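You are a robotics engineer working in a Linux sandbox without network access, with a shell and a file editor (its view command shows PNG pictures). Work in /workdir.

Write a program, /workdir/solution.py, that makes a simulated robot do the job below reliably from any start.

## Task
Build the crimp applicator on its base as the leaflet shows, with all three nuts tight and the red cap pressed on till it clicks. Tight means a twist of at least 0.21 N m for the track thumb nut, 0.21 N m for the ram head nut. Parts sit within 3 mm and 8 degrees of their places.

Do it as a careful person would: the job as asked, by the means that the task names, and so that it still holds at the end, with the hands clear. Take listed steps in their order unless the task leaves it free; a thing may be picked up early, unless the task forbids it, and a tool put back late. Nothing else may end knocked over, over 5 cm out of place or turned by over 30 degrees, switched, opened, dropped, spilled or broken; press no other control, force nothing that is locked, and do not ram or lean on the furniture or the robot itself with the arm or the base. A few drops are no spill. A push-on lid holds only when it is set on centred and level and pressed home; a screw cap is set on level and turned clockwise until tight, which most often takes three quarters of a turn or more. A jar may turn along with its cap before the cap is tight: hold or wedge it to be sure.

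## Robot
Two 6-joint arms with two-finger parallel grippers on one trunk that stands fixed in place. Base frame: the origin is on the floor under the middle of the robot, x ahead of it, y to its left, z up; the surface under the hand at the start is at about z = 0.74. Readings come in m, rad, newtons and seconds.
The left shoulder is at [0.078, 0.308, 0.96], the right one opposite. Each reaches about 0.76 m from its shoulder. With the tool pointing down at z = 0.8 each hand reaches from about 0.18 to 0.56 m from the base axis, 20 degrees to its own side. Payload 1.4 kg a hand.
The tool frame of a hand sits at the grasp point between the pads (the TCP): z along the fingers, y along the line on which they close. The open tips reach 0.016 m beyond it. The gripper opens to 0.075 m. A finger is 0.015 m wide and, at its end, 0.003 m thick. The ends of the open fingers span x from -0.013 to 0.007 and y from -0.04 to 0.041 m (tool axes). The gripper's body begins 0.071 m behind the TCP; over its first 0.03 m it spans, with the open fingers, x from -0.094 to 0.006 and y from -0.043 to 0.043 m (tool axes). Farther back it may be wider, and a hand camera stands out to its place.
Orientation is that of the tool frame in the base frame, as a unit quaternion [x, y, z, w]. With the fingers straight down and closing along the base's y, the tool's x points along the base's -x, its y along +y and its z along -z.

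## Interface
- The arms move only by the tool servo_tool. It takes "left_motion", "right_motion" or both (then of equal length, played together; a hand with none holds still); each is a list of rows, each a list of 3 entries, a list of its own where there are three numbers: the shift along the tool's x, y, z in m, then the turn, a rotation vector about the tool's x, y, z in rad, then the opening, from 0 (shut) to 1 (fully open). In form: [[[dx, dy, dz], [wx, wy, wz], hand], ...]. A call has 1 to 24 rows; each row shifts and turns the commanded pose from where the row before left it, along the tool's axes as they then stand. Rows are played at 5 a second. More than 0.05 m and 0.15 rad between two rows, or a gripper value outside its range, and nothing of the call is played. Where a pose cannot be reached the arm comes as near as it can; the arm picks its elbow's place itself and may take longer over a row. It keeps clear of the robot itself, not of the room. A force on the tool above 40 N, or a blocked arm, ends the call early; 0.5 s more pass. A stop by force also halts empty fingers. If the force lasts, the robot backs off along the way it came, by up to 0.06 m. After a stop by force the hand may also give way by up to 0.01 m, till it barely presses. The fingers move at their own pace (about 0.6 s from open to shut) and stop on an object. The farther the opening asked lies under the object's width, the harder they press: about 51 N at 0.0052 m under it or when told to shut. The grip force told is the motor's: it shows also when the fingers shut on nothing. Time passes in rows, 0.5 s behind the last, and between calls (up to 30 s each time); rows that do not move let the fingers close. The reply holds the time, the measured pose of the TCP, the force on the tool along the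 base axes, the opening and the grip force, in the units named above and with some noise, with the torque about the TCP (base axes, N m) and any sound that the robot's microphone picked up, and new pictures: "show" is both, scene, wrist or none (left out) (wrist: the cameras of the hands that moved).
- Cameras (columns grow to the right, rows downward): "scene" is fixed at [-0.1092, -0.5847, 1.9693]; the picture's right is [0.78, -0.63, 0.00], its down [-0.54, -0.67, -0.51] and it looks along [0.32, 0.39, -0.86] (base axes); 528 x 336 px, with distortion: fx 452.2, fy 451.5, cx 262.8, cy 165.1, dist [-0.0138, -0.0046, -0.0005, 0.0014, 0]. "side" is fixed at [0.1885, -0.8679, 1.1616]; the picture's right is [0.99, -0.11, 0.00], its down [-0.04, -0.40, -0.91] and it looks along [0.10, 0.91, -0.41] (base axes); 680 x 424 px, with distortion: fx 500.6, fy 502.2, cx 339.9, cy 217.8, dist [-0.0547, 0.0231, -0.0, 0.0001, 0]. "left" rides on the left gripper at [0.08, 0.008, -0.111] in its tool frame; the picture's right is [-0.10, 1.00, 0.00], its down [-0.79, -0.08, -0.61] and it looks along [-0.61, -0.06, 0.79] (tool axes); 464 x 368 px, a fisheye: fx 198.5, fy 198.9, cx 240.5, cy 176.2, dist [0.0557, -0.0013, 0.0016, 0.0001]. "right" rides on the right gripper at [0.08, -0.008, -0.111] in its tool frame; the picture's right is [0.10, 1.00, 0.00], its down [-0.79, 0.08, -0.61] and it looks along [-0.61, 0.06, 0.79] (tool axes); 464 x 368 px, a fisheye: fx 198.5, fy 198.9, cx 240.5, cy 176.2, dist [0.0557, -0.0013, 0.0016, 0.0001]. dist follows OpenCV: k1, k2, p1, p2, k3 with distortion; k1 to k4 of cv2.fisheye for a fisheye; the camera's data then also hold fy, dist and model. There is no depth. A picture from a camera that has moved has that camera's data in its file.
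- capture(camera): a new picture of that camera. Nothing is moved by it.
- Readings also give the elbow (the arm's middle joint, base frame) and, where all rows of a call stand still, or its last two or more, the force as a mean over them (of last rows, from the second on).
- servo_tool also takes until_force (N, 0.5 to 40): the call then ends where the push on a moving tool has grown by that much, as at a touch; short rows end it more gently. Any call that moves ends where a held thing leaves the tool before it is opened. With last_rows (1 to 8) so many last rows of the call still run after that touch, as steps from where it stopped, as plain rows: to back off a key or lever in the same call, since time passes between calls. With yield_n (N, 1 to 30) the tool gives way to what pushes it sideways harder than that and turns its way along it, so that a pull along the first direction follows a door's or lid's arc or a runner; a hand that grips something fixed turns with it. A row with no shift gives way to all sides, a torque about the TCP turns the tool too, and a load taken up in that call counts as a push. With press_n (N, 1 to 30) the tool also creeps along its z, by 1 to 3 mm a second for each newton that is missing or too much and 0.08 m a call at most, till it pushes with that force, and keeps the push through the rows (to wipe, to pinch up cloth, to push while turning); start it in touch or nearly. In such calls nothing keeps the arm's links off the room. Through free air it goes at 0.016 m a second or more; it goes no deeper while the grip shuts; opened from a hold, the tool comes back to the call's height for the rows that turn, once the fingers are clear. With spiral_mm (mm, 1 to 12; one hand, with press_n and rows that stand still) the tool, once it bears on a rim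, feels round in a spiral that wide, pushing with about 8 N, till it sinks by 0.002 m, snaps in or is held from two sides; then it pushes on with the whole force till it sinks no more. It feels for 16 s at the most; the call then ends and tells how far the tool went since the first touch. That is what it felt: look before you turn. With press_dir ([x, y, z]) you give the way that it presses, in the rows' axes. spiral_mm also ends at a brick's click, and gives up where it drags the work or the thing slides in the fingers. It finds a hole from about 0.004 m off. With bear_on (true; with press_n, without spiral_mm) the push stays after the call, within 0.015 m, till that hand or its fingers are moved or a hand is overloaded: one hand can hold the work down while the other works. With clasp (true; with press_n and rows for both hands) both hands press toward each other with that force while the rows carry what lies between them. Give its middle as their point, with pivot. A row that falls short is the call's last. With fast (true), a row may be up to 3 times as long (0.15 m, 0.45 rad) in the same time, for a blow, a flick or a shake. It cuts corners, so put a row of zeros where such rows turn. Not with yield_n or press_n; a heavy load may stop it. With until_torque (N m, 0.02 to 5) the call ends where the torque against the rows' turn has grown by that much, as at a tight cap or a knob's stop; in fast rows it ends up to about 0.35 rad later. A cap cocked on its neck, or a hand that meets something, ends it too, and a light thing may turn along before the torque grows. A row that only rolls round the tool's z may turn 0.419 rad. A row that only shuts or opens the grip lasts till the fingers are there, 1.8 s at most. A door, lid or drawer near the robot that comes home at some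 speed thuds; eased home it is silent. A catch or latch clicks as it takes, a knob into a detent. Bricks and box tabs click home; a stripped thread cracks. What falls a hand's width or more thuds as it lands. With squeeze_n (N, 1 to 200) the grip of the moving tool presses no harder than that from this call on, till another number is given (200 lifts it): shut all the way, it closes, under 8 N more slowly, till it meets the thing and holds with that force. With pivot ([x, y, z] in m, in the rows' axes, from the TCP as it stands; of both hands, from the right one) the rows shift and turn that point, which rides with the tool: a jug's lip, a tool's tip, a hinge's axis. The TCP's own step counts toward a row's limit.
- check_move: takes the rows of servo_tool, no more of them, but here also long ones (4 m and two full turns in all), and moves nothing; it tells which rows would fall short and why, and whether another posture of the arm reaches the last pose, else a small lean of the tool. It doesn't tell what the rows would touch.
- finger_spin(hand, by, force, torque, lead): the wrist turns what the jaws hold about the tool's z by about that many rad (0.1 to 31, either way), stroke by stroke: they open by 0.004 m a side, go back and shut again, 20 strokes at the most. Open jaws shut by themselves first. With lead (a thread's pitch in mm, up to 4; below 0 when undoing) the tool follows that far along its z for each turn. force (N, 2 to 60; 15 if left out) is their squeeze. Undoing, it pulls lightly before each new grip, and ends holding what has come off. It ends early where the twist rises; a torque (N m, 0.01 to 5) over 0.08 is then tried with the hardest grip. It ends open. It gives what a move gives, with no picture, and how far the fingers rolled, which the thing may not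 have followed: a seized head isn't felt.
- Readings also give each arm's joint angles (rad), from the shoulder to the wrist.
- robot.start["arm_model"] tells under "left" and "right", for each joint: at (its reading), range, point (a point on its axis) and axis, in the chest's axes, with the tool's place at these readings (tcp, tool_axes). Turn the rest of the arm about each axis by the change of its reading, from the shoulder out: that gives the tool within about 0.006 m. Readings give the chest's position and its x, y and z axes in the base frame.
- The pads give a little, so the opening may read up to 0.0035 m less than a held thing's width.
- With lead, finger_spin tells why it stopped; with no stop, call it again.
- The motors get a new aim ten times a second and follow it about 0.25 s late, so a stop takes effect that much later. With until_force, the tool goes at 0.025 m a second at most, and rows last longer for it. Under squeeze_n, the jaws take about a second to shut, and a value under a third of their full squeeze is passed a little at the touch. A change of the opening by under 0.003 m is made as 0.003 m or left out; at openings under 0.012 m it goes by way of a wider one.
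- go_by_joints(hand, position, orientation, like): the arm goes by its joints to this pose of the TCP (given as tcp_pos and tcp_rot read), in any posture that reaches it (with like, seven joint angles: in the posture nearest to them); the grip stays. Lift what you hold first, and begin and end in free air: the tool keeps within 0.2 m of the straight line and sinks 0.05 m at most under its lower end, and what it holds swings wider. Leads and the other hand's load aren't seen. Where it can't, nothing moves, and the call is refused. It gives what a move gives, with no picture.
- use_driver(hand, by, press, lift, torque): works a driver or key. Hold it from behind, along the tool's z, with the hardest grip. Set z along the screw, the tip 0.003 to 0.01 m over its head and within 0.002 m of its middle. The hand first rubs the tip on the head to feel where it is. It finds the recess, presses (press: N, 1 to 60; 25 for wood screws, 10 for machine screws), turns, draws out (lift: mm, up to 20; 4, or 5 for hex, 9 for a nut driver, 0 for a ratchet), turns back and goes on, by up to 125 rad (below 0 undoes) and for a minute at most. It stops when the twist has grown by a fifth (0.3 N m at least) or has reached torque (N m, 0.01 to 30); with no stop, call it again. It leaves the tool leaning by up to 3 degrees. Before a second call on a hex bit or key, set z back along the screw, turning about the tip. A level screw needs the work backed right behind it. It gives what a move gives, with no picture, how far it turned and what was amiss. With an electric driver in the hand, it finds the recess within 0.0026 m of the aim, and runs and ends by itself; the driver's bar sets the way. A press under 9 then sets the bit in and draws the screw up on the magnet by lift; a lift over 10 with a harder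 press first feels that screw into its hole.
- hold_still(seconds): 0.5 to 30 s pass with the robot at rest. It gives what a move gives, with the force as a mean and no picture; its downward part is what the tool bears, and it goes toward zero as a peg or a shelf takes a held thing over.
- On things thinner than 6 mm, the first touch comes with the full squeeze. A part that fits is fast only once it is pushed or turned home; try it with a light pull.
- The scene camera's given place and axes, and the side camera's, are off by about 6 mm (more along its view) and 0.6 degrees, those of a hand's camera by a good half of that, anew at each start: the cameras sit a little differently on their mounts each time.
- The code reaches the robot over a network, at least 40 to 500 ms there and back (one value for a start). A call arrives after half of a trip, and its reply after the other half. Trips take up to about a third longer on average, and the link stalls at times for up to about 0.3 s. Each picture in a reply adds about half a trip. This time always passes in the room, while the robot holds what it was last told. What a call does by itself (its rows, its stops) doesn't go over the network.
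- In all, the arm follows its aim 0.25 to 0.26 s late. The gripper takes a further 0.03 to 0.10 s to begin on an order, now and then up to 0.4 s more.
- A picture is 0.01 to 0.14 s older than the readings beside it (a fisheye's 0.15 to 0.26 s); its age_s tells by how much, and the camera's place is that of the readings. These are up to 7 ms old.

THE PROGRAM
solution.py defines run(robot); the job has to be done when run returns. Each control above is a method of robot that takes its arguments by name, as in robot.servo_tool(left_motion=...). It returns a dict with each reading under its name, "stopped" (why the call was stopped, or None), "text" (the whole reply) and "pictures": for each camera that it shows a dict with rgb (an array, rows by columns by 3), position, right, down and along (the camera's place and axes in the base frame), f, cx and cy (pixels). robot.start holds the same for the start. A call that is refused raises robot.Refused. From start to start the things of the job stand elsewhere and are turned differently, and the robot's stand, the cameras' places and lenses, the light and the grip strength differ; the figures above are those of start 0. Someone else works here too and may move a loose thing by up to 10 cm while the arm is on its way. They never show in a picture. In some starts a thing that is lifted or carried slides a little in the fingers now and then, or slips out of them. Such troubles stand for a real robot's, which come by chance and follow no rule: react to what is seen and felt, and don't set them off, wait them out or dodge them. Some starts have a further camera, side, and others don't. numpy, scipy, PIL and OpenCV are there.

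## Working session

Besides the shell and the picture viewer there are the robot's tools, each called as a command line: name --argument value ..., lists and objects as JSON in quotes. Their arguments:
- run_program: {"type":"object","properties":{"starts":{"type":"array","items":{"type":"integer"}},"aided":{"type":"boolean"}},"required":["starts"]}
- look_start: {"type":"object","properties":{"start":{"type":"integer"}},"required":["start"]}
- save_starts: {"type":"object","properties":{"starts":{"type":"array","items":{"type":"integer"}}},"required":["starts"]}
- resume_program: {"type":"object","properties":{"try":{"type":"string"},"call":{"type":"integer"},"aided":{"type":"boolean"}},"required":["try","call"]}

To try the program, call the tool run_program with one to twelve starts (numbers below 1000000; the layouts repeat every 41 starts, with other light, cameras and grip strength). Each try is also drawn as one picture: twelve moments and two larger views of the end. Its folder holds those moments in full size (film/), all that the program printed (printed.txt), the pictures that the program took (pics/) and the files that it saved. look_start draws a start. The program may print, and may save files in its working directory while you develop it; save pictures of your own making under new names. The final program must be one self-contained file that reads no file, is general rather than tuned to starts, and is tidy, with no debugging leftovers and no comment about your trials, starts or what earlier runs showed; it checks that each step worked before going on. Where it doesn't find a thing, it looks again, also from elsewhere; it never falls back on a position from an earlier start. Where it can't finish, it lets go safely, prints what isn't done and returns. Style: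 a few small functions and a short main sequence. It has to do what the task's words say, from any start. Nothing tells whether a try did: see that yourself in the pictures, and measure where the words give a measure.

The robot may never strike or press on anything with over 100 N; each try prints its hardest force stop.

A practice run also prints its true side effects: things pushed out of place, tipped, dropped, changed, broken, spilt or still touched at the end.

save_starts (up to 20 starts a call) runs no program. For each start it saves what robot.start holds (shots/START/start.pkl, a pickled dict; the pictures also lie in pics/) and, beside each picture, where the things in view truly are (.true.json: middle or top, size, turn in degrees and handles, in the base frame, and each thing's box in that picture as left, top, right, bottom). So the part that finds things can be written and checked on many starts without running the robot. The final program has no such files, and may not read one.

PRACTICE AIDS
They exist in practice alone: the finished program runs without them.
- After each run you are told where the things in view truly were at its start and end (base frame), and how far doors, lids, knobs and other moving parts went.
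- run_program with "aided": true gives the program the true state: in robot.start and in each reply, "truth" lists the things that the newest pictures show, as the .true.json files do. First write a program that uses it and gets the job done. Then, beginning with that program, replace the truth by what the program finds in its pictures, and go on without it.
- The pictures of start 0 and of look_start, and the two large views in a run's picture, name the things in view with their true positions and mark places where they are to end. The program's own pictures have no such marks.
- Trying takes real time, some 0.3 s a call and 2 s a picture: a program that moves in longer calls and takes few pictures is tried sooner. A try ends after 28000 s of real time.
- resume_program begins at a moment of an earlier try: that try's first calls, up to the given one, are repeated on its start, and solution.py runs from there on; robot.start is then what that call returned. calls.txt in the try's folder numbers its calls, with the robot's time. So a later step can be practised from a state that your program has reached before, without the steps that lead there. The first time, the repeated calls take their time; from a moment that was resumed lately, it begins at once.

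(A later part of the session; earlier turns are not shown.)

```bash
cd /workdir; cat src/j_looking.py src/l_handling.py src/g_bench.py
```

```text
# ---------------------------------------------------------------- taking a closer look

WELL_SEEN = 110  # so many edge points two close views show of the smallest part


@lru_cache(None)
def lookouts(sign):
    """Many poses of the hand over the table, from which to choose where to look from."""
    low, high = (0.2, -0.62, 0.79, -2.6, -1.4, -0.4), (0.64, 0.62, 1.0, 2.6, 0.4, 0.4)
    x, y, z, yaw, pitch, roll = np.random.default_rng(0).uniform(low, high, (200000, 6)).T
    hands = shift(x, y, z) @ turn("z", yaw) @ turn("y", pitch) @ turn("x", roll) @ FINGERS_DOWN
    hands = hands[joint_room(backward(sign, hands)) > 0.1]
    rooms = [clearance(hand_with_camera(75), batch, [(TABLE, shift(z=TABLE_Z)), (TRUNK, np.eye(4))], 0.03)
             for batch in np.array_split(hands, 40)]
    return hands[np.concatenate(rooms) >= 0.03]


def vantage(arm, bench, target, eyes=(), without=None, size=15 * MM):
    """A posture from which the camera sees the target from near by, and from another side than the given eyes."""
    hands, other = lookouts(arm.sign), bench.other(arm)
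    wrists, other_wrist = (poses[..., 1, :] @ inverse(WRIST_TO_TCP)[:, 3] for poses in (hands, other.hand))
    rays = target - hands[:, :3] @ arm.mount[:, 3]
    ahead = np.sum(unit(rays) * (hands[:, :3, :3] @ arm.mount[:3, 2]), 1)
    costs = norm(rays) / 0.03 + 3 * (1 - ahead) + 3 * norm(hands[:, :3, 3] - arm.hand[:3, 3])
    costs += 0.3 * (3 - np.sum(hands[:, :3, :3] * arm.hand[:3, :3], (1, 2))) + 8 * np.maximum(unit(rays)[:, 2] + 0.5, 0)
    costs += arm.wariness(hands) + sum(6 * np.cos(angle_between(rays, target - eye)) ** 2 for eye in eyes)
    order = np.flatnonzero((ahead > 0.6) & (arm.sign * (other_wrist - wrists) > 0.12))
    order = order[np.argsort(costs[order])]
    compass = np.array([(0, 0, 0), (1, 0, 0), (-1, 0, 0), (0, 1, 0), (0, -1, 0)])
    points, frame = target + size * (0.8 * compass + 0.5 * norm(compass)[:, None] * UP), target + (size + 10 * MM) * compass
    obstacles, screens = bench.obstacles(arm), placed_planes(bench.things(without) + other.body()[:1])
    found = []
    for batch in np.split(order[:6000], range(150, min(len(order), 6000), 150)):
        batch = batch[arm.would_see(hands[batch], frame).all(1)]
        for things in (obstacles[-3:], obstacles[:-3]):
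            batch = batch[clearance(hand_with_camera(75), hands[batch], things, 0.028) >= 0.028]
        found += [(costs[i] + 10 * hidden(target - rays[i], points, screens).mean(), i) for i in batch]
        if len(found) > 60 or (found and len(batch) and min(found)[0] <= costs[batch[-1]]):
            break
    for _, i in sorted(found):
        if joint_room(arm.joints_for(hands[i])) > 0.02:
            return arm.joints_for(hands[i])
    raise Trouble(f"the {arm.side} camera can't get a view")


def look_at(arm, bench, target, eyes=(), without=None, size=15 * MM):
    arm.travel(vantage(arm, bench, target, eyes, without, size), bench.obstacles(arm), OPENING)
    return arm.look()


def survey_postures(arm, bench, count, views):
    """Postures high over this arm's half of the table, from which the camera best sees what the views have not."""
    xs, ys = np.meshgrid(np.arange(-0.24, 0.16, 0.022), np.arange(-0.03, 0.5 if views else 0.46, 0.022))
    points = carry(bench.first_base, np.c_[xs.ravel(), -arm.sign * ys.ravel(), np.full(xs.size, 0.012)])
    screens = placed_planes([thing for thing in bench.things()[3:] if np.ptp(thing[0].bounds, axis=0)[2] > 0.03])
    hands = lookouts(arm.sign)
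    cameras = hands @ arm.mount
    keep = (cameras[:, 2, 2] < -0.7) & (cameras[:, 2, 3] < TABLE_Z + 0.27) & (arm.sign * hands[:, 1, 3] < 0.03)
    keep[keep] = carry(hands[keep], hand_with_camera(75).vertices)[..., 2].min(1) > TABLE_Z + 0.135
    hands = bench.dice.permutation(hands[keep])[:400]
    hands = hands[clearance(hand_with_camera(75), hands, bench.obstacles(arm), 0.02) >= 0.02]
    hands = hands[joint_room(arm.joints_for(hands)) > 0.03]
    hands = np.concatenate([[view.at @ inverse(arm.mount) for view in views], hands]) if views else hands
    eyes = (hands @ arm.mount)[:, :3, 3]
    shown = np.array([arm.would_see(hand[None], points)[0] & ~hidden(eye, points, screens, -4 * MM) for hand, eye in zip(hands, eyes)])
    worth = shown * np.minimum((0.2 / norm(points - eyes[:, None])) ** 3, 0.5)
    unseen, chosen = np.ones(len(points)), []
    for number in range(len(views) + count):
        chosen.append(number if number < len(views) else (worth @ unseen ** 2).argmax())
        unseen *= 1 - worth[chosen[-1]]
        worth = worth * np.minimum(norm(eyes - eyes[chosen[-1]]) / 0.1, 1)[:, None] if number >= len(views) else worth
    return shortest_tour(arm.joints, list(arm.joints_for(hands[chosen[len(views):]])))


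def look_round(bench, arm, count, views):
    """Adds pictures of this arm's half of the table to the views."""
    bench.call_on(arm)
    for number, joints in enumerate(survey_postures(arm, bench, count, views)):
        arm.travel(joints, bench.obstacles(arm) + [(CLUTTER, bench.first_base)] * (number > 0), OPENING)
        views.append(arm.look())


def survey(bench):
    """Finds the boards and all loose parts afresh, and looks again for those that are not clearly seen."""
    sides = [], []
    for side, board in enumerate((LEFT_BOARD, RACK)):
        look_round(bench, bench.arms[side], 7, sides[side])
        found = find_board(sides[side], board, bench.boards[side], bench.applicator())
        note("board", found.support, mmdeg(gap(found.at, bench.boards[side])))
        bench.boards[side] = found.at if found.support > 0.15 else bench.boards[side]
    tall = [part for part in bench.loose if part.kind in (GUARD, WIRE_CRIMPER, INSULATION_CRIMPER)]
    for part in bench.loose:
        part.at, part.merit = bench.boards[1] @ HOMES[part.kind] if part in tall else part.at, 0
    locate(bench, sum(sides, []), tall, 0.02)
    locate(bench, sum(sides, []), [part for part in bench.loose if part.merit < 0.4], 0.34)
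    note_parts(bench)
    doubtful = [part for part in bench.loose if part.merit < 0.45 or bench.times_missed(part.kind, part.at)]
    if doubtful:
        for side in (1, 0):
            look_round(bench, bench.arms[side], 4, sides[side])
        locate(bench, sum(sides, []), doubtful, 0.6)
        note_parts(bench, doubtful)
    for part in bench.loose:
        misses = sum(kind is part.kind for kind, _ in bench.misses)
        if part.fell is not None and part.merit < 0.75 and (misses % 2 == 0 or not part.merit):
            part.at, part.merit, part.rivals = part.fell, 0.3, ()
    bench.stale = False


def levelled(bench, kind, at):
    """The nearest pose in which the part lies in one of its ways on the table, a board or the base's plate."""
    ups = products(kind.ways, kind.alike)[:, 2, :3] @ at[:3, :3].T
    up, middle = ups[ups[:, 2].argmax()], pose(kind.centre(at))
    flat = nudged(middle, np.r_[0, 0, 0, unit(np.cross(up, UP)) * angle_between(up, UP)]) @ inverse(middle) @ at
    return raised(flat, TABLE_Z + floor_heights(bench, kind.centre(flat)[None])[0] - kind.lowest(flat))


def is_sunk(bench, part, at):
    """Whether the part would cut into what is under it or beside it in this pose, other than its own pins or slot."""
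    points = carry(at, part.shape.filling)
    things = [] if bench.at_home(part.kind, at) else [(HOLDERS, bench.boards[1])] + bench.applicator()
    cuts = np.mean(points[:, 2] < TABLE_Z + floor_heights(bench, points) - 2.5 * MM) > 0.06
    return (cuts or clearance(part.shape, at[None], things)[0] < -3.5 * MM) and not bench.steps_under(part.kind, at)


def readings(bench, part, views, guess, merit):
    """Fits of the part that start from the guess, level and leaning: their worth, merit, fit and whether it is level."""
    kind, flat = part.kind, levelled(bench, part.kind, guess)
    over = (kind.centre(guess) - kind.centre(flat))[2] * (norm(gap(flat, guess)[3:]) < 8 * DEG)
    if bench.at_home(kind, guess):
        starts = [(guess, guess, spread((2, 2, 0.5), 1.5), True)]
    else:
        starts = [(flat, raised(flat, np.clip(over, -3 * MM, 3 * MM)), spread((3, 3, 0.5), (0.4, 0.4, 8)), True),
                  (guess, guess, spread(3, 8), False)]
    for at, start, doubt, level in starts:
        found = fit(kind.shape, at, views, doubt, bench.things(part), WIDE, start, SURVEY_ERROR)
        sunk = is_sunk(bench, part, found.at)
        found.likeness *= not (sunk and part.is_perched)
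        likelihood = 0.6 if sunk else 1 if level or part.is_perched else 0.87
        if kind is CAP and found.at[2, 2] < -0.7:  # with its hole up it has all the edges of an upright one, and more
            likelihood *= 1.07
        yield likelihood * found.merit * min(found.count / WELL_SEEN, 1) + 0.4 * merit, merit, found, level


def level_poses(bench, kind, centre):
    """The part's poses when it lies in any of its ways on what is under the centre."""
    spot = np.r_[centre[:2], TABLE_Z + floor_heights(bench, centre[None])[0]]
    return [at for way in kind.ways for at in kind.resting(spot, ROUND[:1 if kind.is_round and abs(way[2, 2]) > 0.9 else None] @ way)]


def caught_poses(bench, part):
    """The part's poses, straight and aslant, on the pins or in the slot over which it is."""
    kind, lean, poses = part.kind, min(12, 0.8 / part.kind.size) * DEG, []
    slants = [UPRIGHT] + [way @ turn("x", steps * lean) @ way.T for steps in (1, 2, 3, 4) for way in ROUND[::3]]
    turns = products(slants, turn("z", heading(bench.base) + lean * np.array([0] if kind.is_round else [-1, 0, 1])))
    for step in bench.steps_under(kind, part.at, 0.025):
        for height in np.arange(step.place[2], step.entry + 4, 5.6):
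            poses += list(kind.resting(np.r_[kind.centre(bench.base @ step.seat)[:2], TABLE_Z + height * MM], turns))
    if kind is RAM:  # it may also have toppled, with its foot still on the tower
        feet = bench.base @ shift(np.array([16, 32]) * MM, TOWER[1] * MM, (TOWER_TOP + 10) * MM)
        poses += list(products(feet, turn("z", np.arange(-30, 31, 6) * DEG), inverse(ON_FACE)))
    return poses


def scanned(bench, part, views, poses):
    """The few among the poses, each shifted round about, whose edges lie best on those of the views."""
    choices, shifts = [], np.mgrid[-9:10, -9:10, -2.8:2.9:1.4].reshape(3, -1).T * MM
    for at in poses:
        scores, centre = np.zeros(len(shifts)), part.kind.centre(at)
        for view in views:
            points, tangents = (each[::1 + len(each) // 70] for each in view.visible(part.shape, at, bench.things(part)))
            if len(points) > 10:
                steps = view.project(centre + shifts) - view.project(centre)
                scores += view.alignment(carry(at, points), tangents @ at[:3, :3].T, steps) * min(len(points) / 30, 1)
        choices.append((scores.max(), pose(shifts[scores.argmax()]) @ at))
    return [at for _, at in sorted(choices, key=lambda choice: -choice[0])[:5]]


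def first_guesses(bench, part, views):
    """Merits and poses from which to start fitting the part."""
    kind, known = part.kind, [(0.8 * merit, at) for merit, at in [(part.merit, part.at), *part.rivals]]
    radius, top = (PERCH_RADIUS, RAM_STUD_TOP * MM) if part.is_perched else (max(20 * MM, kind.size / 3), 0)
    found = [(merit, at) for merit, _, at in hypotheses(bench, views, [part], radius, 2, top)[:5]]
    if part.is_perched:
        for at in scanned(bench, part, views, caught_poses(bench, part)) + scanned(bench, part, views, level_poses(bench, kind, part.centre)):
            known.append((max([0.25] + [merit for merit, other in found if norm(kind.centre(other) - kind.centre(at)) < kind.size / 3]), at))
    return found + known


def recognise(bench, part, views):
    """The fit that the close views bear out best among the part's ways to lie, and whether it is level in that one."""
    kind, rng = part.kind, np.random.default_rng(0)
    choices = [each for merit, guess in first_guesses(bench, part, views) for each in readings(bench, part, views, guess, merit)]
    for number in range(11):
        _, merit, found, level = max(choices, key=lambda choice: choice[0])
        if found.likeness < 0.7 and not bench.at_home(kind, found.at):
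            middle, step = pose(kind.centre(found.at)), rng.normal(size=6) * spread(2, min(12, 0.8 / kind.size))
            guesses = [nudged(middle, step) @ inverse(middle) @ found.at]
            for guess in guesses if number else scanned(bench, part, views, level_poses(bench, kind, middle[:3, 3])):
                choices += readings(bench, part, views, guess, merit)
    note("  choices", len(choices), [(round(float(c[0]), 2), round(float(c[2].support), 2), round(float(c[2].likeness), 2), "L" if c[3] else "f", int(np.arccos(np.clip(c[2].at[2, 2], -1, 1)) / DEG)) for c in sorted(choices, key=lambda c: -c[0])[:4]])
    return max(choices, key=lambda choice: choice[0])[2:]


def close_error(kind, across):
    """How far off a close view may be; the smaller the part, the less its size tells of its distance."""
    return spread((across, across, 0.07 / kind.size), across / 3)


def seen_again(bench, part, view):
    """The fit of an examined part in the view of the hand that is about to touch it."""
    doubt = spread((2, 2, 1), (0.3, 0.3, 2)) if part.level else spread((2, 2, 1.2), 2.5)
    steps = swayed(part.at, pose(part.centre), doubt)
    found = best_fit(part.shape, part.at, [view], steps, bench.things(part), 6, close_error(part.kind, 0.3))
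    if found.likeness < 0.5:
        wider = best_fit(part.shape, part.at, [view], 1.6 * steps, bench.things(part), 20, close_error(part.kind, 0.3))
        found = wider if wider.merit > 1.15 * found.merit else found
    note("  hover", round(found.support, 2), "like %.2f" % found.likeness, found.count, mmdeg(gap(found.at, part.at)))
    show(view, part.shape, found.at)
    return found


def examine(bench, part, attempt):
    """Looks at the part from near by and from two sides, to learn just how it lies."""
    arm, views = bench.arms[int(part.centre[1] < bench.base[1, 3])], []
    bench.call_on(arm)
    for _ in range(2 + part.is_perched):
        views.append(look_at(arm, bench, part.centre, [view.eye for view in views], part, min(part.kind.size / 2, 0.045)))
    found, level = recognise(bench, part, views)
    moved = min(norm(part.kind.centre(found.at) - part.kind.centre(at)) for _, at in [(0, part.at), *part.rivals])
    note("  examined", part.kind.name, "%.2f" % found.support, "like %.2f" % found.likeness, found.count, "moved %.1f" % (moved / MM), level, truth_note(bench, arm, part.kind, found.at))
    for view in views:
        show(view, part.shape, found.at)
    if found.likeness * min(found.count / WELL_SEEN, 1) < max(0.5 - 0.02 * attempt, 0.4):
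        bench.misses.append((part.kind, part.centre))
        raise Surprise(f"the {part.kind.name} is not where it was")
    part.at = raised(found.at, max(TABLE_Z - part.kind.lowest(found.at), 0))
    part.level, part.sure, part.rivals = level, found.likeness > 0.58, ()
    if moved > 12 * MM and not attempt:
        raise Surprise(f"the {part.kind.name} has moved")


# ---------------------------------------------------------------- taking parts and setting them down

STAND_OFF = 32 * MM
TOUCH = 9.0


def fit_held(arm, view, others, swing=1.0):
    """Measures where the held part is in the hand; it may have slid or swung between the pads."""
    part, pads, error = arm.load, arm.hand @ shift(z=FINGER_TIP - 4 * MM), close_error(arm.load.kind, 0.15)
    swing = max(swing, 1 if part.kind.size < 0.065 else 3)

    def fit_near(in_hand, millimetres, degrees, tries):
        at = arm.hand @ in_hand
        return best_fit(part.shape, at, [view], swayed(at, pads, spread(millimetres, degrees)), others, tries, error)

    found = fit_near(part.as_taken, (1.5, 0.4, 0.7), (0.7, swing, 0.7), 3)
    if np.abs(gap(part.in_hand, part.as_taken) / spread(1, 2)).max() > 1:
        last = fit_near(part.in_hand, (1.5, 0.4, 0.7), (0.7, swing, 0.7), 3)
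        found = last if last.merit > 1.05 * found.merit else found
    if found.support < 0.42:
        slid = fit_near(part.in_hand, (4, 0.5, 3), (1, 7, 1.5), 16)
        note("  slid?", "%.2f/%.2f %.2f/%.2f" % (found.support, found.likeness, slid.support, slid.likeness), mmdeg(gap(inverse(arm.hand) @ slid.at, part.in_hand)))
        found = slid if slid.merit > max(1.2 * found.merit + 0.05, 0.9) else found
    note("  held", round(found.support, 2), "like %.2f" % found.likeness, found.count, mmdeg(gap(inverse(arm.hand) @ found.at, part.in_hand)))
    if found.merit > 0.65 and found.count > 15:
        part.in_hand = inverse(arm.hand) @ found.at


def stand_off(bench, arm, hand, width):
    """Brings the hand to where it can go straight on to the pose, and returns the camera's view from there."""
    bench.call_on(arm)
    joints = arm.joints_for(hand @ shift(z=-STAND_OFF))
    joints = joints if joint_room(joints) > 0 else arm.exits(arm.reach(hand))[0]
    roomy = (wide for wide in (0.045, 0.032) if wide > width and arm.bulk(joints[None], bench.things(), wide)[0] > 7 * MM)
    arm.travel(joints, bench.obstacles(arm), next(roomy, width))
    return arm.look()


def pinch(arm, goal, width, slack):
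    """From the stand-off: goes to the pose and shuts the fingers on something of that width."""
    try:
        arm.glide(goal @ shift(z=-0.022), grip=(width + slack) / OPENING, rest=1)
        for number in range(3):
            droop = arm.droop
            arm.glide(goal, pace=5 * MM, rest=1 + (number == 0))
            miss = gap(inverse(goal) @ arm.hand, np.eye(4))
            note("   reach", mmdeg(miss), arm.force)
            if arm.force[2] > TOUCH and arm.hand[2, 3] > goal[2, 3] + MM:
                arm.droop = droop
                arm.glide(raised(goal, arm.hand[2, 3] - goal[2, 3] + 1.5 * MM), free=False, rest=1)
                note("   touched", mmdeg(gap(inverse(goal) @ arm.hand, np.eye(4))), arm.force)
                break
            if norm(miss[:3] * [1, 0.6, 1]) < 1.7 * MM:
                break
        arm.open_to(0, rest=1)
        note("  shut", mmdeg(gap(inverse(goal) @ arm.hand, np.eye(4))), "width %.1f of %.1f" % (arm.width / MM, width / MM))
        if not -3.5 * MM < arm.width - width < 2 * MM:
            raise Trouble("the fingers missed their hold")
    except Trouble:
        withdraw(arm, max(width + slack, arm.width + 4 * MM))
        raise


def take(bench, part, move, attempt):
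    arm, lift = move.arm, bench.lift(part)
    view = stand_off(bench, arm, part.at @ move.hold, move.width + move.slack)
    if len(view.visible(part.shape, part.at, bench.things(part))[0]) > WELL_SEEN / 4:
        found = seen_again(bench, part, view)
        if found.merit < max(0.65 - 0.04 * attempt, 0.4):
            bench.misses += [] if part.sure else [(part.kind, part.centre)]
            raise Trouble(f"the {part.kind.name} is not under the hand")
        part.at = found.at
    goal = part.at @ move.hold
    pinch(arm, goal, move.width, move.slack)
    slip = gap(inverse(arm.hand) @ goal, np.eye(4)) * [1, 0, 1, 0, 1, 0]
    part.in_hand = part.as_taken = nudged(np.eye(4), slip) @ inverse(move.hold)
    bench.loose.remove(part)
    arm.load, part.fell = part, None
    view = arm.look()
    fit_held(arm, view, bench.things(), 1 if part.level else 4)
    show(view, part.shape, arm.hand @ part.in_hand)
    start = arm.hand
    arm.glide(raised(start, lift + 6 * MM), pace=8 * MM, free=False, rest=1)
    note("  lifted", mmdeg(gap(arm.hand, start)), arm.force, "w %.1f" % (arm.width / MM))


def withdraw(arm, width):
    """Opens the fingers to the width and draws them back."""
    for _ in range(3):
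        if arm.width < min(width, OPENING) - 2.5 * MM:
            arm.open_to(width, rest=1)
    arm.load = None
    try:
        path = arm.straight(arm.hand, arm.hand @ shift(z=-STAND_OFF), 8 * MM)
    except Trouble:
        path = arm.between(arm.joints, arm.exits(arm.joints)[0], 8 * MM)
    arm.follow(path, width / OPENING, free=False, rest=0)


def let_go(arm, slack):
    """Eases off, opens the fingers by the slack and draws them back."""
    width = arm.width + 1 * MM + slack
    arm.send([arm.joints + arm.droop] * 2, [arm.grip, width / OPENING], rest=0)
    arm.read(arm.reply)
    withdraw(arm, width)


def set_down(bench, arm, at):
    part = arm.load
    part.at = at
    arm.travel(arm.joints_for(raised(at, bench.lift(part)) @ inverse(part.in_hand)), bench.obstacles(arm))
    view = arm.look()
    fit_held(arm, view, [])
    show(view, part.shape, arm.hand @ part.in_hand)
    goal = at @ inverse(part.in_hand)
    arm.glide(goal, pace=4 * MM, free=False, rest=0)
    arm.bear(arm.reach(goal), -2.0 * UP)
    note("  set down", mmdeg(gap(arm.hand, goal)), arm.force)
    part.at = pose(gap(arm.hand, goal)[:3] * [1, 1, 0]) @ at
    bench.loose.append(part)
    let_go(arm, TAKING_SLACK)


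def set_aside(bench, arm):
    """Puts the held part on a free spot, or else back where it was."""
    part = arm.load
    poses = products(pose(free_spots(bench, part)), ROUND, part.kind.resting(np.zeros(3), np.array(part.kind.rests)), part.kind.alike[::2])
    best = handiest(bench, arm, poses, TAKING_SLACK, 30 * MM) if len(poses) else None
    set_down(bench, arm, part.at if best is None else poses[best])


# ---------------------------------------------------------------- what is known of the bench

PERCH_RADIUS = 0.06


@dataclass(eq=False)
class Part:
    kind: Kind
    at: np.ndarray              # where it lies loose, or lay last
    merit: float = 0.0          # how well the pictures showed it there; 0 while its place is not known
    level: bool = True          # whether it lies in one of its ways, and does not lean on something
    rivals: tuple = ()          # merits and poses of the other ways in which a survey could read it there
    sure: bool = False          # whether the last close look left no doubt about it
    fell: np.ndarray = None     # where it came down on the applicator, if it did
    in_hand: np.ndarray = None  # where it is in the hand that holds it
    as_taken: np.ndarray = None  # where it was taken to be when the fingers shut

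    @property
    def shape(self):
        return self.kind.shape

    @property
    def centre(self):
        return self.kind.centre(self.at)

    @property
    def is_perched(self):
        """Whether it is thought to be on the applicator, where it fell."""
        return self.fell is not None and norm((self.centre - self.kind.centre(self.fell))[:2]) < PERCH_RADIUS


class Bench:
    def __init__(self, arms, base):
        self.arms, self.base, self.first_base = arms, base, base
        self.boards = [base @ LEFT_PLACE, base @ RIGHT_PLACE]
        self.loose = [Part(step.kind, self.boards[step.kind not in LEFT_KINDS]) for step in STEPS]
        self.seated, self.misses, self.dice = [], [], np.random.default_rng(0)
        self.stale = True  # whether things have to be looked for afresh
        self.turns = 0.0   # how far the nut that was set on last has been turned

    def floor(self):
        return [(TABLE, shift(z=TABLE_Z)), (LEFT_BOARD, self.boards[0]), (RIGHT_BOARD, self.boards[1])]

    def applicator(self, without=None):
        return [(BASE, self.base)] + [(step.kind.shape, self.base @ step.seat) for step in self.seated if step is not without]

    def lying(self, without=()):
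        """The loose parts whose places are known."""
        return [(part.shape, part.at) for part in self.loose if part.merit and part not in without]

    def things(self, without=None):
        """Everything that stands on the table and the boards."""
        fixed = [(TRUNK, np.eye(4)), (LEAFLET, self.first_base), (NEIGHBOURS, self.first_base), (HOLDERS, self.boards[1])]
        return fixed + self.applicator(without) + self.lying([without])

    def other(self, arm):
        return self.arms[arm is self.arms[0]]

    def obstacles(self, arm):
        return self.floor() + self.things() + self.other(arm).zones()

    def at_home(self, kind, at):
        return kind in HOMES and norm(kind.centre(at) - kind.centre(self.boards[1] @ HOMES[kind])) < 6 * MM

    def steps_under(self, kind, at, radius=12 * MM):
        """The steps still to do whose pins or slot a part of their kind is on or over in this pose."""
        ways = {step: kind.centre(at) - kind.centre(self.base @ step.seat) for step in STEPS if step.kind is kind and step not in self.seated}
        return [step for step, way in ways.items() if norm(way[:2]) < radius and way[2] > -2.5 * MM]

    def lift(self, part):
        """How far the part has to be raised to be clear of what it lies in or on."""
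        pins = [(step.entry + 4) * MM + TABLE_Z - part.kind.lowest(part.at) for step in self.steps_under(part.kind, part.at)]
        return max([part.kind.lift * MM if self.at_home(part.kind, part.at) else 30 * MM] + pins)

    def times_missed(self, kind, at):
        """How often a close look has not borne out a part of this kind there."""
        return sum(other is kind and norm(centre - kind.centre(at)) < 12 * MM for other, centre in self.misses)

    def call_on(self, arm):
        """Gets the other arm out of this one's way."""
        park(self.other(arm), self.obstacles(self.other(arm)))

    def see_base(self, view):
        """The base's pose as this view has it."""
        others, error = self.applicator()[1:], spread(0.02, 0.01)
        found = fit(BASE, self.base, [view], spread(2, 0.5), others, view_error=error)
        if found.support < 0.35:
            slid = fit(BASE, self.base, [view], spread(3, 0.5), others, MEDIUM, view.slid(BASE, self.base, 11, others, (0,)), error)
            again = best_fit(BASE, self.base, [view], np.diag(spread(3, 0.5)), others, 8, error)
            note("  base first", round(found.support, 2), round(slid.support, 2), round(again.support, 2))
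            found = max(found, slid, again, key=lambda found: found.support)
        note("  base", round(found.support, 2), found.count, mmdeg(gap(found.at, self.base)))
        if found.support < 0.24:
            show(view, BASE, found.at)
            raise Surprise("the base is not where it was")
        return found.at

    def find_base(self, arm):
        self.call_on(arm)
        found = on_table(search_base(arm, self.obstacles(arm), self.seated, [self.base])[1].at)
        if np.abs(gap(found, self.base) / spread(3, 1)).max() > 1:
            note("base moved", mmdeg(gap(found, self.base)))
            self.base = found
```

```bash
cd /workdir; cat src/m_mounting.py
```

```text
# ---------------------------------------------------------------- setting a held part on its pins or in its slot

CATCH, SCATTER = 1.1 * MM, 0.8 * MM
LEANING_DEPTH = 6.9  # a leaning lever this far down has caught both its pins, and settles when let go of
RAM_SAG = shift(TOWER[0] * MM, 0, 55 * MM) @ turn("y", -0.9 * DEG) @ shift(-TOWER[0] * MM, 0, -55 * MM)
WIND_UP = FRICTION * np.array([-2.5, -2.5, -0.5, 1, 1, 0])[:, None]


def stud_base(bench, step, view):
    """The base's pose as the view has it; for the parts that go on the ram, as the ram tells it, which has some play."""
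    base = bench.see_base(view)
    if step.entry < RAM_TOP:
        return base
    others = [(shape, base @ inverse(bench.base) @ at) for shape, at in bench.applicator(RAM_STEP)]
    base = base @ RAM_SAG
    found = fit(RAM.shape, base @ RAM_STEP.seat, [view], spread((0.4, 0.4, 0.3), (0.5, 0.5, 1.3)), others)
    note("  ram", round(found.support, 2), found.count, mmdeg(gap(found.at, base @ RAM_STEP.seat)))
    return found.at @ inverse(RAM_STEP.seat) if found.support > 0.3 else base


class Mounting:
    """A held part on its way into its place. Heights are those of its underside over the table, in mm."""

    def __init__(self, bench, arm, step, spin):
        self.bench, self.arm, self.step, self.spin, self.part = bench, arm, step, spin, arm.load
        self.base, self.belief, self.landings = bench.base, np.ones(700), []

    def hand_for(self, height, offset=(0, 0, 0)):
        over = shift(offset[0], offset[1], (height - self.step.place[2]) * MM) @ self.step.seat @ turn("z", offset[2])
        return self.base @ over @ self.spin @ inverse(self.part.in_hand)

    @property
    def pose(self):
        return inverse(self.base @ self.step.seat) @ self.arm.hand @ self.part.in_hand @ inverse(self.spin)

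    @property
    def height(self):
        return self.pose[2, 3] / MM + self.step.place[2]

    @property
    def offset(self):
        return np.r_[self.pose[:2, 3], heading(self.pose)]

    def measure(self):
        """Finds the base and the held part in one picture, so that the arm's own errors drop out."""
        arm, view = self.arm, self.arm.look()
        self.base = stud_base(self.bench, self.step, view)
        others = [(shape, self.base @ inverse(self.bench.base) @ at) for shape, at in self.bench.applicator()]
        fit_held(arm, view, others)
        show(view, self.part.shape, arm.hand @ self.part.in_hand, [(BASE, self.base)])
        held_truth(arm, self.base)

    def peck(self, offset, force=4.0):
        """Brings every joint to its angle from the same side, then lowers the part by the shoulder alone."""
        arm, goal = self.arm, self.hand_for(self.step.entry, offset)
        joints = arm.reach(goal)
        joints = arm.reach(goal @ inverse(arm.hand_at(joints, 1.0)) @ arm.hand_at(joints))
        aim = arm.aim_for(joints)
        lower = aim + SHOULDER * (FRICTION[1] + np.array([-0.5, 0, 0.4])[:, None] * DEG)
        press = lower[-1] + arm.strain(joints, -force * UP)
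        if not arm.send([*(aim - 0.7 * DEG * SHOULDER + WIND_UP), *lower, press], rest=1):
            raise Trouble("the part met something hard")
        arm.pass_through(joints - DEG)
        arm.read(arm.reply)

    @property
    def leans(self):
        return self.spin[2, 2] ** 2 < 0.995

    @property
    def depth(self):
        return self.step.entry - self.height

    @property
    def is_home(self):
        return self.height < self.step.place[2] + 2.5

    def seen_depth(self):
        """How far the part is in by the camera, which the arm's give does not deceive."""
        base = self.base
        with contextlib.suppress(Surprise):
            self.measure()
        depth, self.base = self.depth, base
        note("  depth by camera %.1f" % depth)
        return depth

    def is_in(self):
        """Whether the part has found its hole. A nut sinks only as far as the thread's beginning."""
        if self.part.kind not in NUTS:
            return self.depth >= 6.5 or (self.depth > 2 and self.seen_depth() > 2.8)
        dropped = len(self.landings) > 0 and self.depth > max(np.median(self.landings), -2.5) + 3.3
        return dropped or (self.depth > 2.4 and self.seen_depth() > 2.3)

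    def enter(self):
        """Pecks where the hole is likeliest to be, given the pecks that failed, till the part sinks in."""
        span = 0 if self.part.kind.is_round else self.step.span * MM
        ray = self.base[:3, :3].T @ (self.arm.hand @ self.arm.mount)[:3, 2]
        rng = np.random.default_rng(0)
        errors = np.vstack([np.diag([0.6 * MM, 0.6 * MM, 0.6 * DEG * (span > 0)]), 1.3 * MM * ray * [1, 1, 0]])
        holes = rng.normal(size=(len(self.belief), 4)) @ errors * rng.choice([1, 1, 2.2], (len(self.belief), 1))

        def chance(aims, blur):
            apart = aims[..., None, :] - holes
            miss = np.hypot(np.abs(apart[..., 0]) + np.abs(apart[..., 2]) * span, apart[..., 1])
            return 0.9 / (1 + np.exp(np.minimum((miss - CATCH) / blur, 50)))

        self.belief, drift = np.sqrt(self.belief), np.zeros(3)
        for count in range(1, 9):
            aim = holes[(chance(holes, 0.6 * SCATTER) @ self.belief).argmax()]
            self.peck(aim - drift)
            note("  peck aim", aim / (MM, MM, DEG), "got", self.offset / (MM, MM, DEG), "h %.1f" % (self.height - self.step.entry), "F", self.arm.force)
            if self.is_in() or self.height > self.step.entry + 6:
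                return self.height < self.step.entry and norm(self.offset[:2]) < 7 * MM
            miss = self.offset - aim
            self.landings.append(self.depth)
            drift += miss * (0.8 if norm(miss[:2]) > 3 * MM else 1 / (count + 1))
            self.belief *= 1 - chance(self.offset, 0.25 * MM)
        return False

    def sink(self, height, offset, force=4.0, shake=0):
        path = self.arm.straight(self.hand_for(self.height, offset), self.hand_for(max(height, self.step.place[2]), offset), 4 * MM)
        if not shake:
            self.arm.follow(path, free=False, rest=0)
        self.arm.bear(path[-1], -force * UP, shake)
        note("  lower", self.offset / (MM, MM, DEG), "h %.1f" % (self.height - self.step.place[2]), "F", self.arm.force)

    def lower(self):
        """Takes the part down its pins or slot, shaking it past what it catches on. Tells if it got well in."""
        entry, seat, offset = self.step.entry, self.step.place[2], self.offset
        for shake in (0, 1):
            if self.depth < 9:
                self.sink(entry - 12, offset, shake=shake)
        if self.depth < 9 and self.seen_depth() < 5.5:
            return False
        if not self.is_home:
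            self.sink(seat, offset)
        for shake, share in ((1, 0), (2, -0.5)):
            if not self.is_home:
                height = self.height
                self.arm.glide(self.hand_for(min(height + 4, entry - 6), share * offset), free=False, rest=0)
                self.sink(height - 6 * shake, share * offset, 4.0 + 2 * shake, shake)
                if not self.is_home and self.height < height - 4:
                    self.sink(seat, share * offset)
        return True

    def press_home(self):
        """Pushes ever harder till the part is heard to snap on."""
        for force in (5, 8, 11, 15, 19, 24):
            if "snap" not in self.arm.heard:
                self.arm.bear(self.arm.reach(self.hand_for(self.step.place[2], self.offset)), -force * UP)
                note("  press", force, self.offset / (MM, MM, DEG), "h %.1f" % (self.height - self.step.place[2]), "F", self.arm.force)
        if "snap" not in self.arm.heard:
            raise Trouble(f"the {self.part.kind.name} does not click")

    def come_over(self):
        """Brings the part over its place, by way of a look from above all that stands on the base."""
        arm, hover = self.arm, self.step.entry + HOVER
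        rise = max(carry(at, shape.vertices)[:, 2].max() for shape, at in self.bench.applicator()) - TABLE_Z - hover * MM
        self.bench.call_on(arm)
        if rise > 0:
            arm.travel(arm.exits(arm.reach(self.hand_for(hover)))[int(rise > 0.02)], self.bench.obstacles(arm))
            self.measure()
        arm.travel(arm.joints_for(self.hand_for(hover)), self.bench.obstacles(arm))

    def go_up(self):
        with contextlib.suppress(Trouble):
            self.arm.glide(raised(self.arm.hand, (self.step.entry + HOVER - self.height) * MM), pace=5 * MM, free=False)

    def go_in(self, last_try):
        """Puts the part in from over its place. Tells whether it can be let go of."""
        self.measure()
        if not self.enter():
            return False
        if self.part.kind is CAP:
            self.press_home()
        if self.part.kind in (CAP, *NUTS):
            return True
        if not self.lower():
            return False
        enough = LEANING_DEPTH if self.leans else self.step.entry - self.step.place[2] - 3
        return self.is_home or self.seen_depth() > (min(8.5, enough) if last_try else enough)

    def run(self):
        """Puts the part in and lets go of it. Tells whether it was felt to reach its seat."""
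        self.arm.heard = ""
        self.come_over()
        try:
            for attempt in range(3):
                if attempt:
                    self.go_up()
                    self.arm.glide(self.hand_for(self.step.entry + HOVER), pace=5 * MM)
                if self.go_in(attempt == 2):
                    break
            else:
                raise Trouble(f"the {self.part.kind.name} does not go in")
        except Trouble:
            self.go_up()
            raise
        felt_home = self.is_home
        self.bench.seated.append(self.step)
        self.bench.turns = 0.0
        let_go(self.arm, LEAVING_SLACK)
        return felt_home


def seat_fits(bench, step, view, rise):
    """The part's fits in the view: so far over its seat, and at steps higher up on its pins or in its slot."""
    base = stud_base(bench, step, view)
    seat, others = raised(base @ step.seat, rise), [(shape, base @ inverse(bench.base) @ at) for shape, at in bench.applicator(step)]
    fits = [fit(step.kind.shape, raised(seat, height * MM), [view], spread((0.4, 0.4, 0.8), (1.5, 1.5, 1.5)), others, (3, 2, 2, 1.5, 1.5))
            for height in (0, *np.arange(5, step.entry - step.place[2] + 4, 2.5))]
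    note("  seat", fits[0].count, mmdeg(gap(fits[0].at, seat)), "like %.2f" % fits[0].likeness, np.array([each.support for each in fits]))
    show(view, step.kind.shape, fits[0].at)
    return fits


def check_seat(bench, arm, step, felt_home, rise=0.0):
    """Makes sure by the camera that the part sits in its place; if it does not, it counts as loose again."""
    centre, views, fits = step.kind.centre(bench.base @ step.seat), [], []
    for number in range(4):
        views.append(look_at(arm, bench, centre, [view.eye for view in views], step) if number else arm.look())
        with contextlib.suppress(Surprise):
            row = seat_fits(bench, step, views[-1], rise)
            if row[0].count > 15:
                fits.append(row)
                low, *highs = np.mean([[each.support * (each.count > 15) for each in row] for row in fits], 0)
                if low > (max(0.25, max(highs) - 0.08) if felt_home else max(0.3, *highs)) and row[0].likeness > 0.35:
                    return
    if not fits:
        raise Surprise("the base is not where it was")
    caught = max(highs) > max(low + (0.15 if felt_home else 0.05), 0.28)
    if caught or max(row[0].likeness for row in fits) < (0.25 if felt_home else 0.4):
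        bench.seated.remove(step)
        at = fits[-1][1 + np.argmax(highs)].at
        bench.loose.append(Part(step.kind, at, 0.3, level=False, fell=at))
        raise (Trouble if caught else Surprise)(f"the {step.kind.name} is not in its seat")
```

```bash
cd /workdir; grep -n "STEP" runs/052_start83/log.txt | tail -16 | cut -c1-80 | head -4; awk '/STEP .* guard attempt 0/{p=1} p' runs/052_start83/log.txt | cut -c1-230 | head -60
```

```text
496:1420 STEP 17 insulation dial attempt 0
507:1441 STEP 17 insulation dial attempt 1
530:1507 STEP 18 guard attempt 0
542:1525 STEP 18 guard attempt 1
1507 STEP 18 guard attempt 0
1512   choices 12 [(1.79, 0.67, 0.84, 'L', 0), (1.77, 0.67, 0.84, 'L', 0), (1.7, 0.67, 0.84, 'L', 0), (1.7, 0.67, 0.85, 'L', 0)]
1512   examined guard 0.67 like 0.84 222 moved 1.6 True 
1514 plan guard share 0.0 lean 0 5.5 [('right', 1, 1, -15.0, 0, [0.44, 0.02, 0.76], [0.0, 0.0, 1.0])]
1518   hover 0.59 like 0.86 105 [ 0.39  0.11  0.78 -0.01  0.18  0.24]
1519    reach [ 0.51  0.17  0.11  0.14 -0.16  0.11] [-0.3  0.   1.3]
1520   shut [ 0.24  0.48  0.49  0.05 -0.13  0.07] width 4.1 of 5.0
1521   held 0.55 like 0.77 57 [-0.82 -0.18 -0.01  0.04 -0.47 -0.33]
1522   lifted [ 0.16 -0.39 41.96 -0.08 -0.35 -0.02] [-0.3 -0.5 -2.2] w 4.1
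1524 TESTDROP guard [430.  13. 924.]
1525    ['heard: thud']
1525 TROUBLE the right arm can't go straight there 
1525 STEP 18 guard attempt 1
1527   slid? 0.16/0.16 0.28/0.30 [ 4.53  1.34  4.61 -1.87  0.06  0.28]
1527   held 0.16 like 0.16 131 [-2.61  0.8   0.54 -0.51 -3.6   0.26]
1528   set down [-1.77  0.52 -4.35 -0.08  0.78 -0.03] [1.6 1.5 0.7]
1535   choices 3 [(0.49, 0.13, 0.11, 'L', 0), (0.2, 0.12, 0.05, 'f', 9), (0.18, 0.1, 0.02, 'L', 0)]
1535   examined guard 0.13 like 0.11 236 moved 0.7 True 
1535 TROUBLE the guard is not where it was 
1535 STEP 18 guard attempt 2
1540 search 0.443304150585707 0.6342669895717076 448 [0.49 0.07 0.74]
1552 board 0.7135926683433196 [ 0.01 -0.28  0.    0.   -0.   -0.01]
1569 board 0.5944074096229617 [ 0.04  0.08 -0.   -0.    0.   -0.02]
1581 parts head nut 0.64 [-126,-350] t0 | guard 0.88 [-135,-28] t90
1587   choices 10 [(1.77, 0.58, 0.79, 'L', 89), (1.65, 0.58, 0.79, 'L', 89), (1.57, 0.54, 0.81, 'f', 89), (1.47, 0.58, 0.79, 'f', 89)]
1587   examined guard 0.58 like 0.79 290 moved 0.2 True 
1588 plan guard share 0.0 lean 0 24.6 [('right', 3, 0, -97.5, 0, [0.38, -0.18, 0.75], [-1.0, 0.0, 0.0]), ('right', 3, 0, -60.0, 0, [0.44, 0.02, 0.76], [0.0, 0.0, 1.0])]
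1590   hover 0.52 like 0.85 123 [0.02 0.26 0.59 0.   0.12 0.14]
1592    reach [-0.94 -1.08 -0.94  0.16 -0.13  0.03] [ 0.  -0.9 -0.4]
1592   shut [-2.09 -1.59 -0.96  0.08 -0.2   0.04] width 70.8 of 71.8
1593   slid? 0.39/0.75 0.43/0.72 [-0.95  0.67 -1.08  0.55  0.85  0.56]
1593   held 0.39 like 0.75 108 [-0.22  0.27  1.09  0.44 -1.48  0.16]
1594   lifted [-0.8  -1.55 33.19 -0.34  0.2   0.05] [-1.   0.5 -2. ] w 70.8
1597   held 0.42 like 0.72 107 [ 0.43  0.24 -0.6  -0.31  0.34  0.25]
1599   set down [-1.62 -0.03  1.43  0.    0.46  0.09] [-1.  -0.8  5.7]
1604   choices 6 [(1.86, 0.63, 0.82, 'L', 90), (1.73, 0.63, 0.82, 'L', 90), (1.67, 0.63, 0.82, 'f', 89), (1.54, 0.63, 0.82, 'f', 90)]
1604   examined guard 0.63 like 0.82 273 moved 0.7 True 
1604 plan guard share 0.0 lean 0 11.9 [('right', 3, 0, -52.5, 0, [0.44, 0.02, 0.76], [0.0, 0.0, 1.0])]
1606   hover 0.59 like 0.91 116 [-1.22  1.06  0.14  0.15  0.08  0.06]
1607    reach [-1.15  0.72 -3.44 -0.21 -0.18 -0.31] [1.1 2.  2.1]
1608    reach [-0.32  0.43 -2.9   0.    0.09 -0.29] [-0.9  1.8  2.4]
1608    reach [-0.25  0.35 -2.76  0.03  0.15 -0.36] [0.3 2.1 2.5]
1609   shut [ 2.95  1.14 -0.55  0.04  0.95 -0.66] width 71.1 of 71.8
1610   held 0.49 like 0.61 110 [-4.78  0.06 -3.33 -0.14  1.35 -0.16]
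1611   lifted [ 1.21  1.75 34.2   0.52 -0.47  0.13] [-0.1  0.1 -1.2] w 71.1
1614   base 0.56 384 [-1.99  1.65 -0.13 -0.17  0.06  0.3 ]
1614   held 0.55 like 0.71 110 [-0.52  0.02  0.93  0.01 -0.89  0.03]
1616   base 0.39 342 [-1.55  0.79 -0.54 -0.26 -0.12  0.25]
1616   slid? 0.41/0.56 0.43/0.54 [ 3.13 -0.03  0.39  0.02 -1.28 -0.03]
1616   held 0.41 like 0.56 111 [ 2.87  0.05  1.06  0.01 -0.13  0.07]
1619   peck aim [ 0.07  0.03 -0.04] got [-0.93 -1.86 -0.02] h -11.3 F [ 0.8 -0.4  1.1]
1623   lower [ 2.41 -2.6  -0.34] h 10.6 F [-4.2 -2.5 10.2]
1628   lower [ 2.92 -1.58 -0.46] h 10.3 F [-5.6 -4.6 11. ]
1634   lower [ 4.6  -1.57 -0.72] h 9.8 F [-7.5 -5.  15.7]
1636   base first 0.26 0.29 0.28
1636   base 0.29 241 [-1.01 -0.89 -3.92 -0.28  0.4  -0.14]
1636   held 0.43 like 0.54 102 [ 0.75  0.12 -1.24 -0.13  1.54  0.19]
1636   depth by camera 13.1
1640   base 0.38 348 [-0.56  0.09  0.16 -0.12 -0.3   0.01]
1640   held 0.49 like 0.65 111 [ 0.38 -0.15 -0.55  0.08  0.35 -0.18]
```

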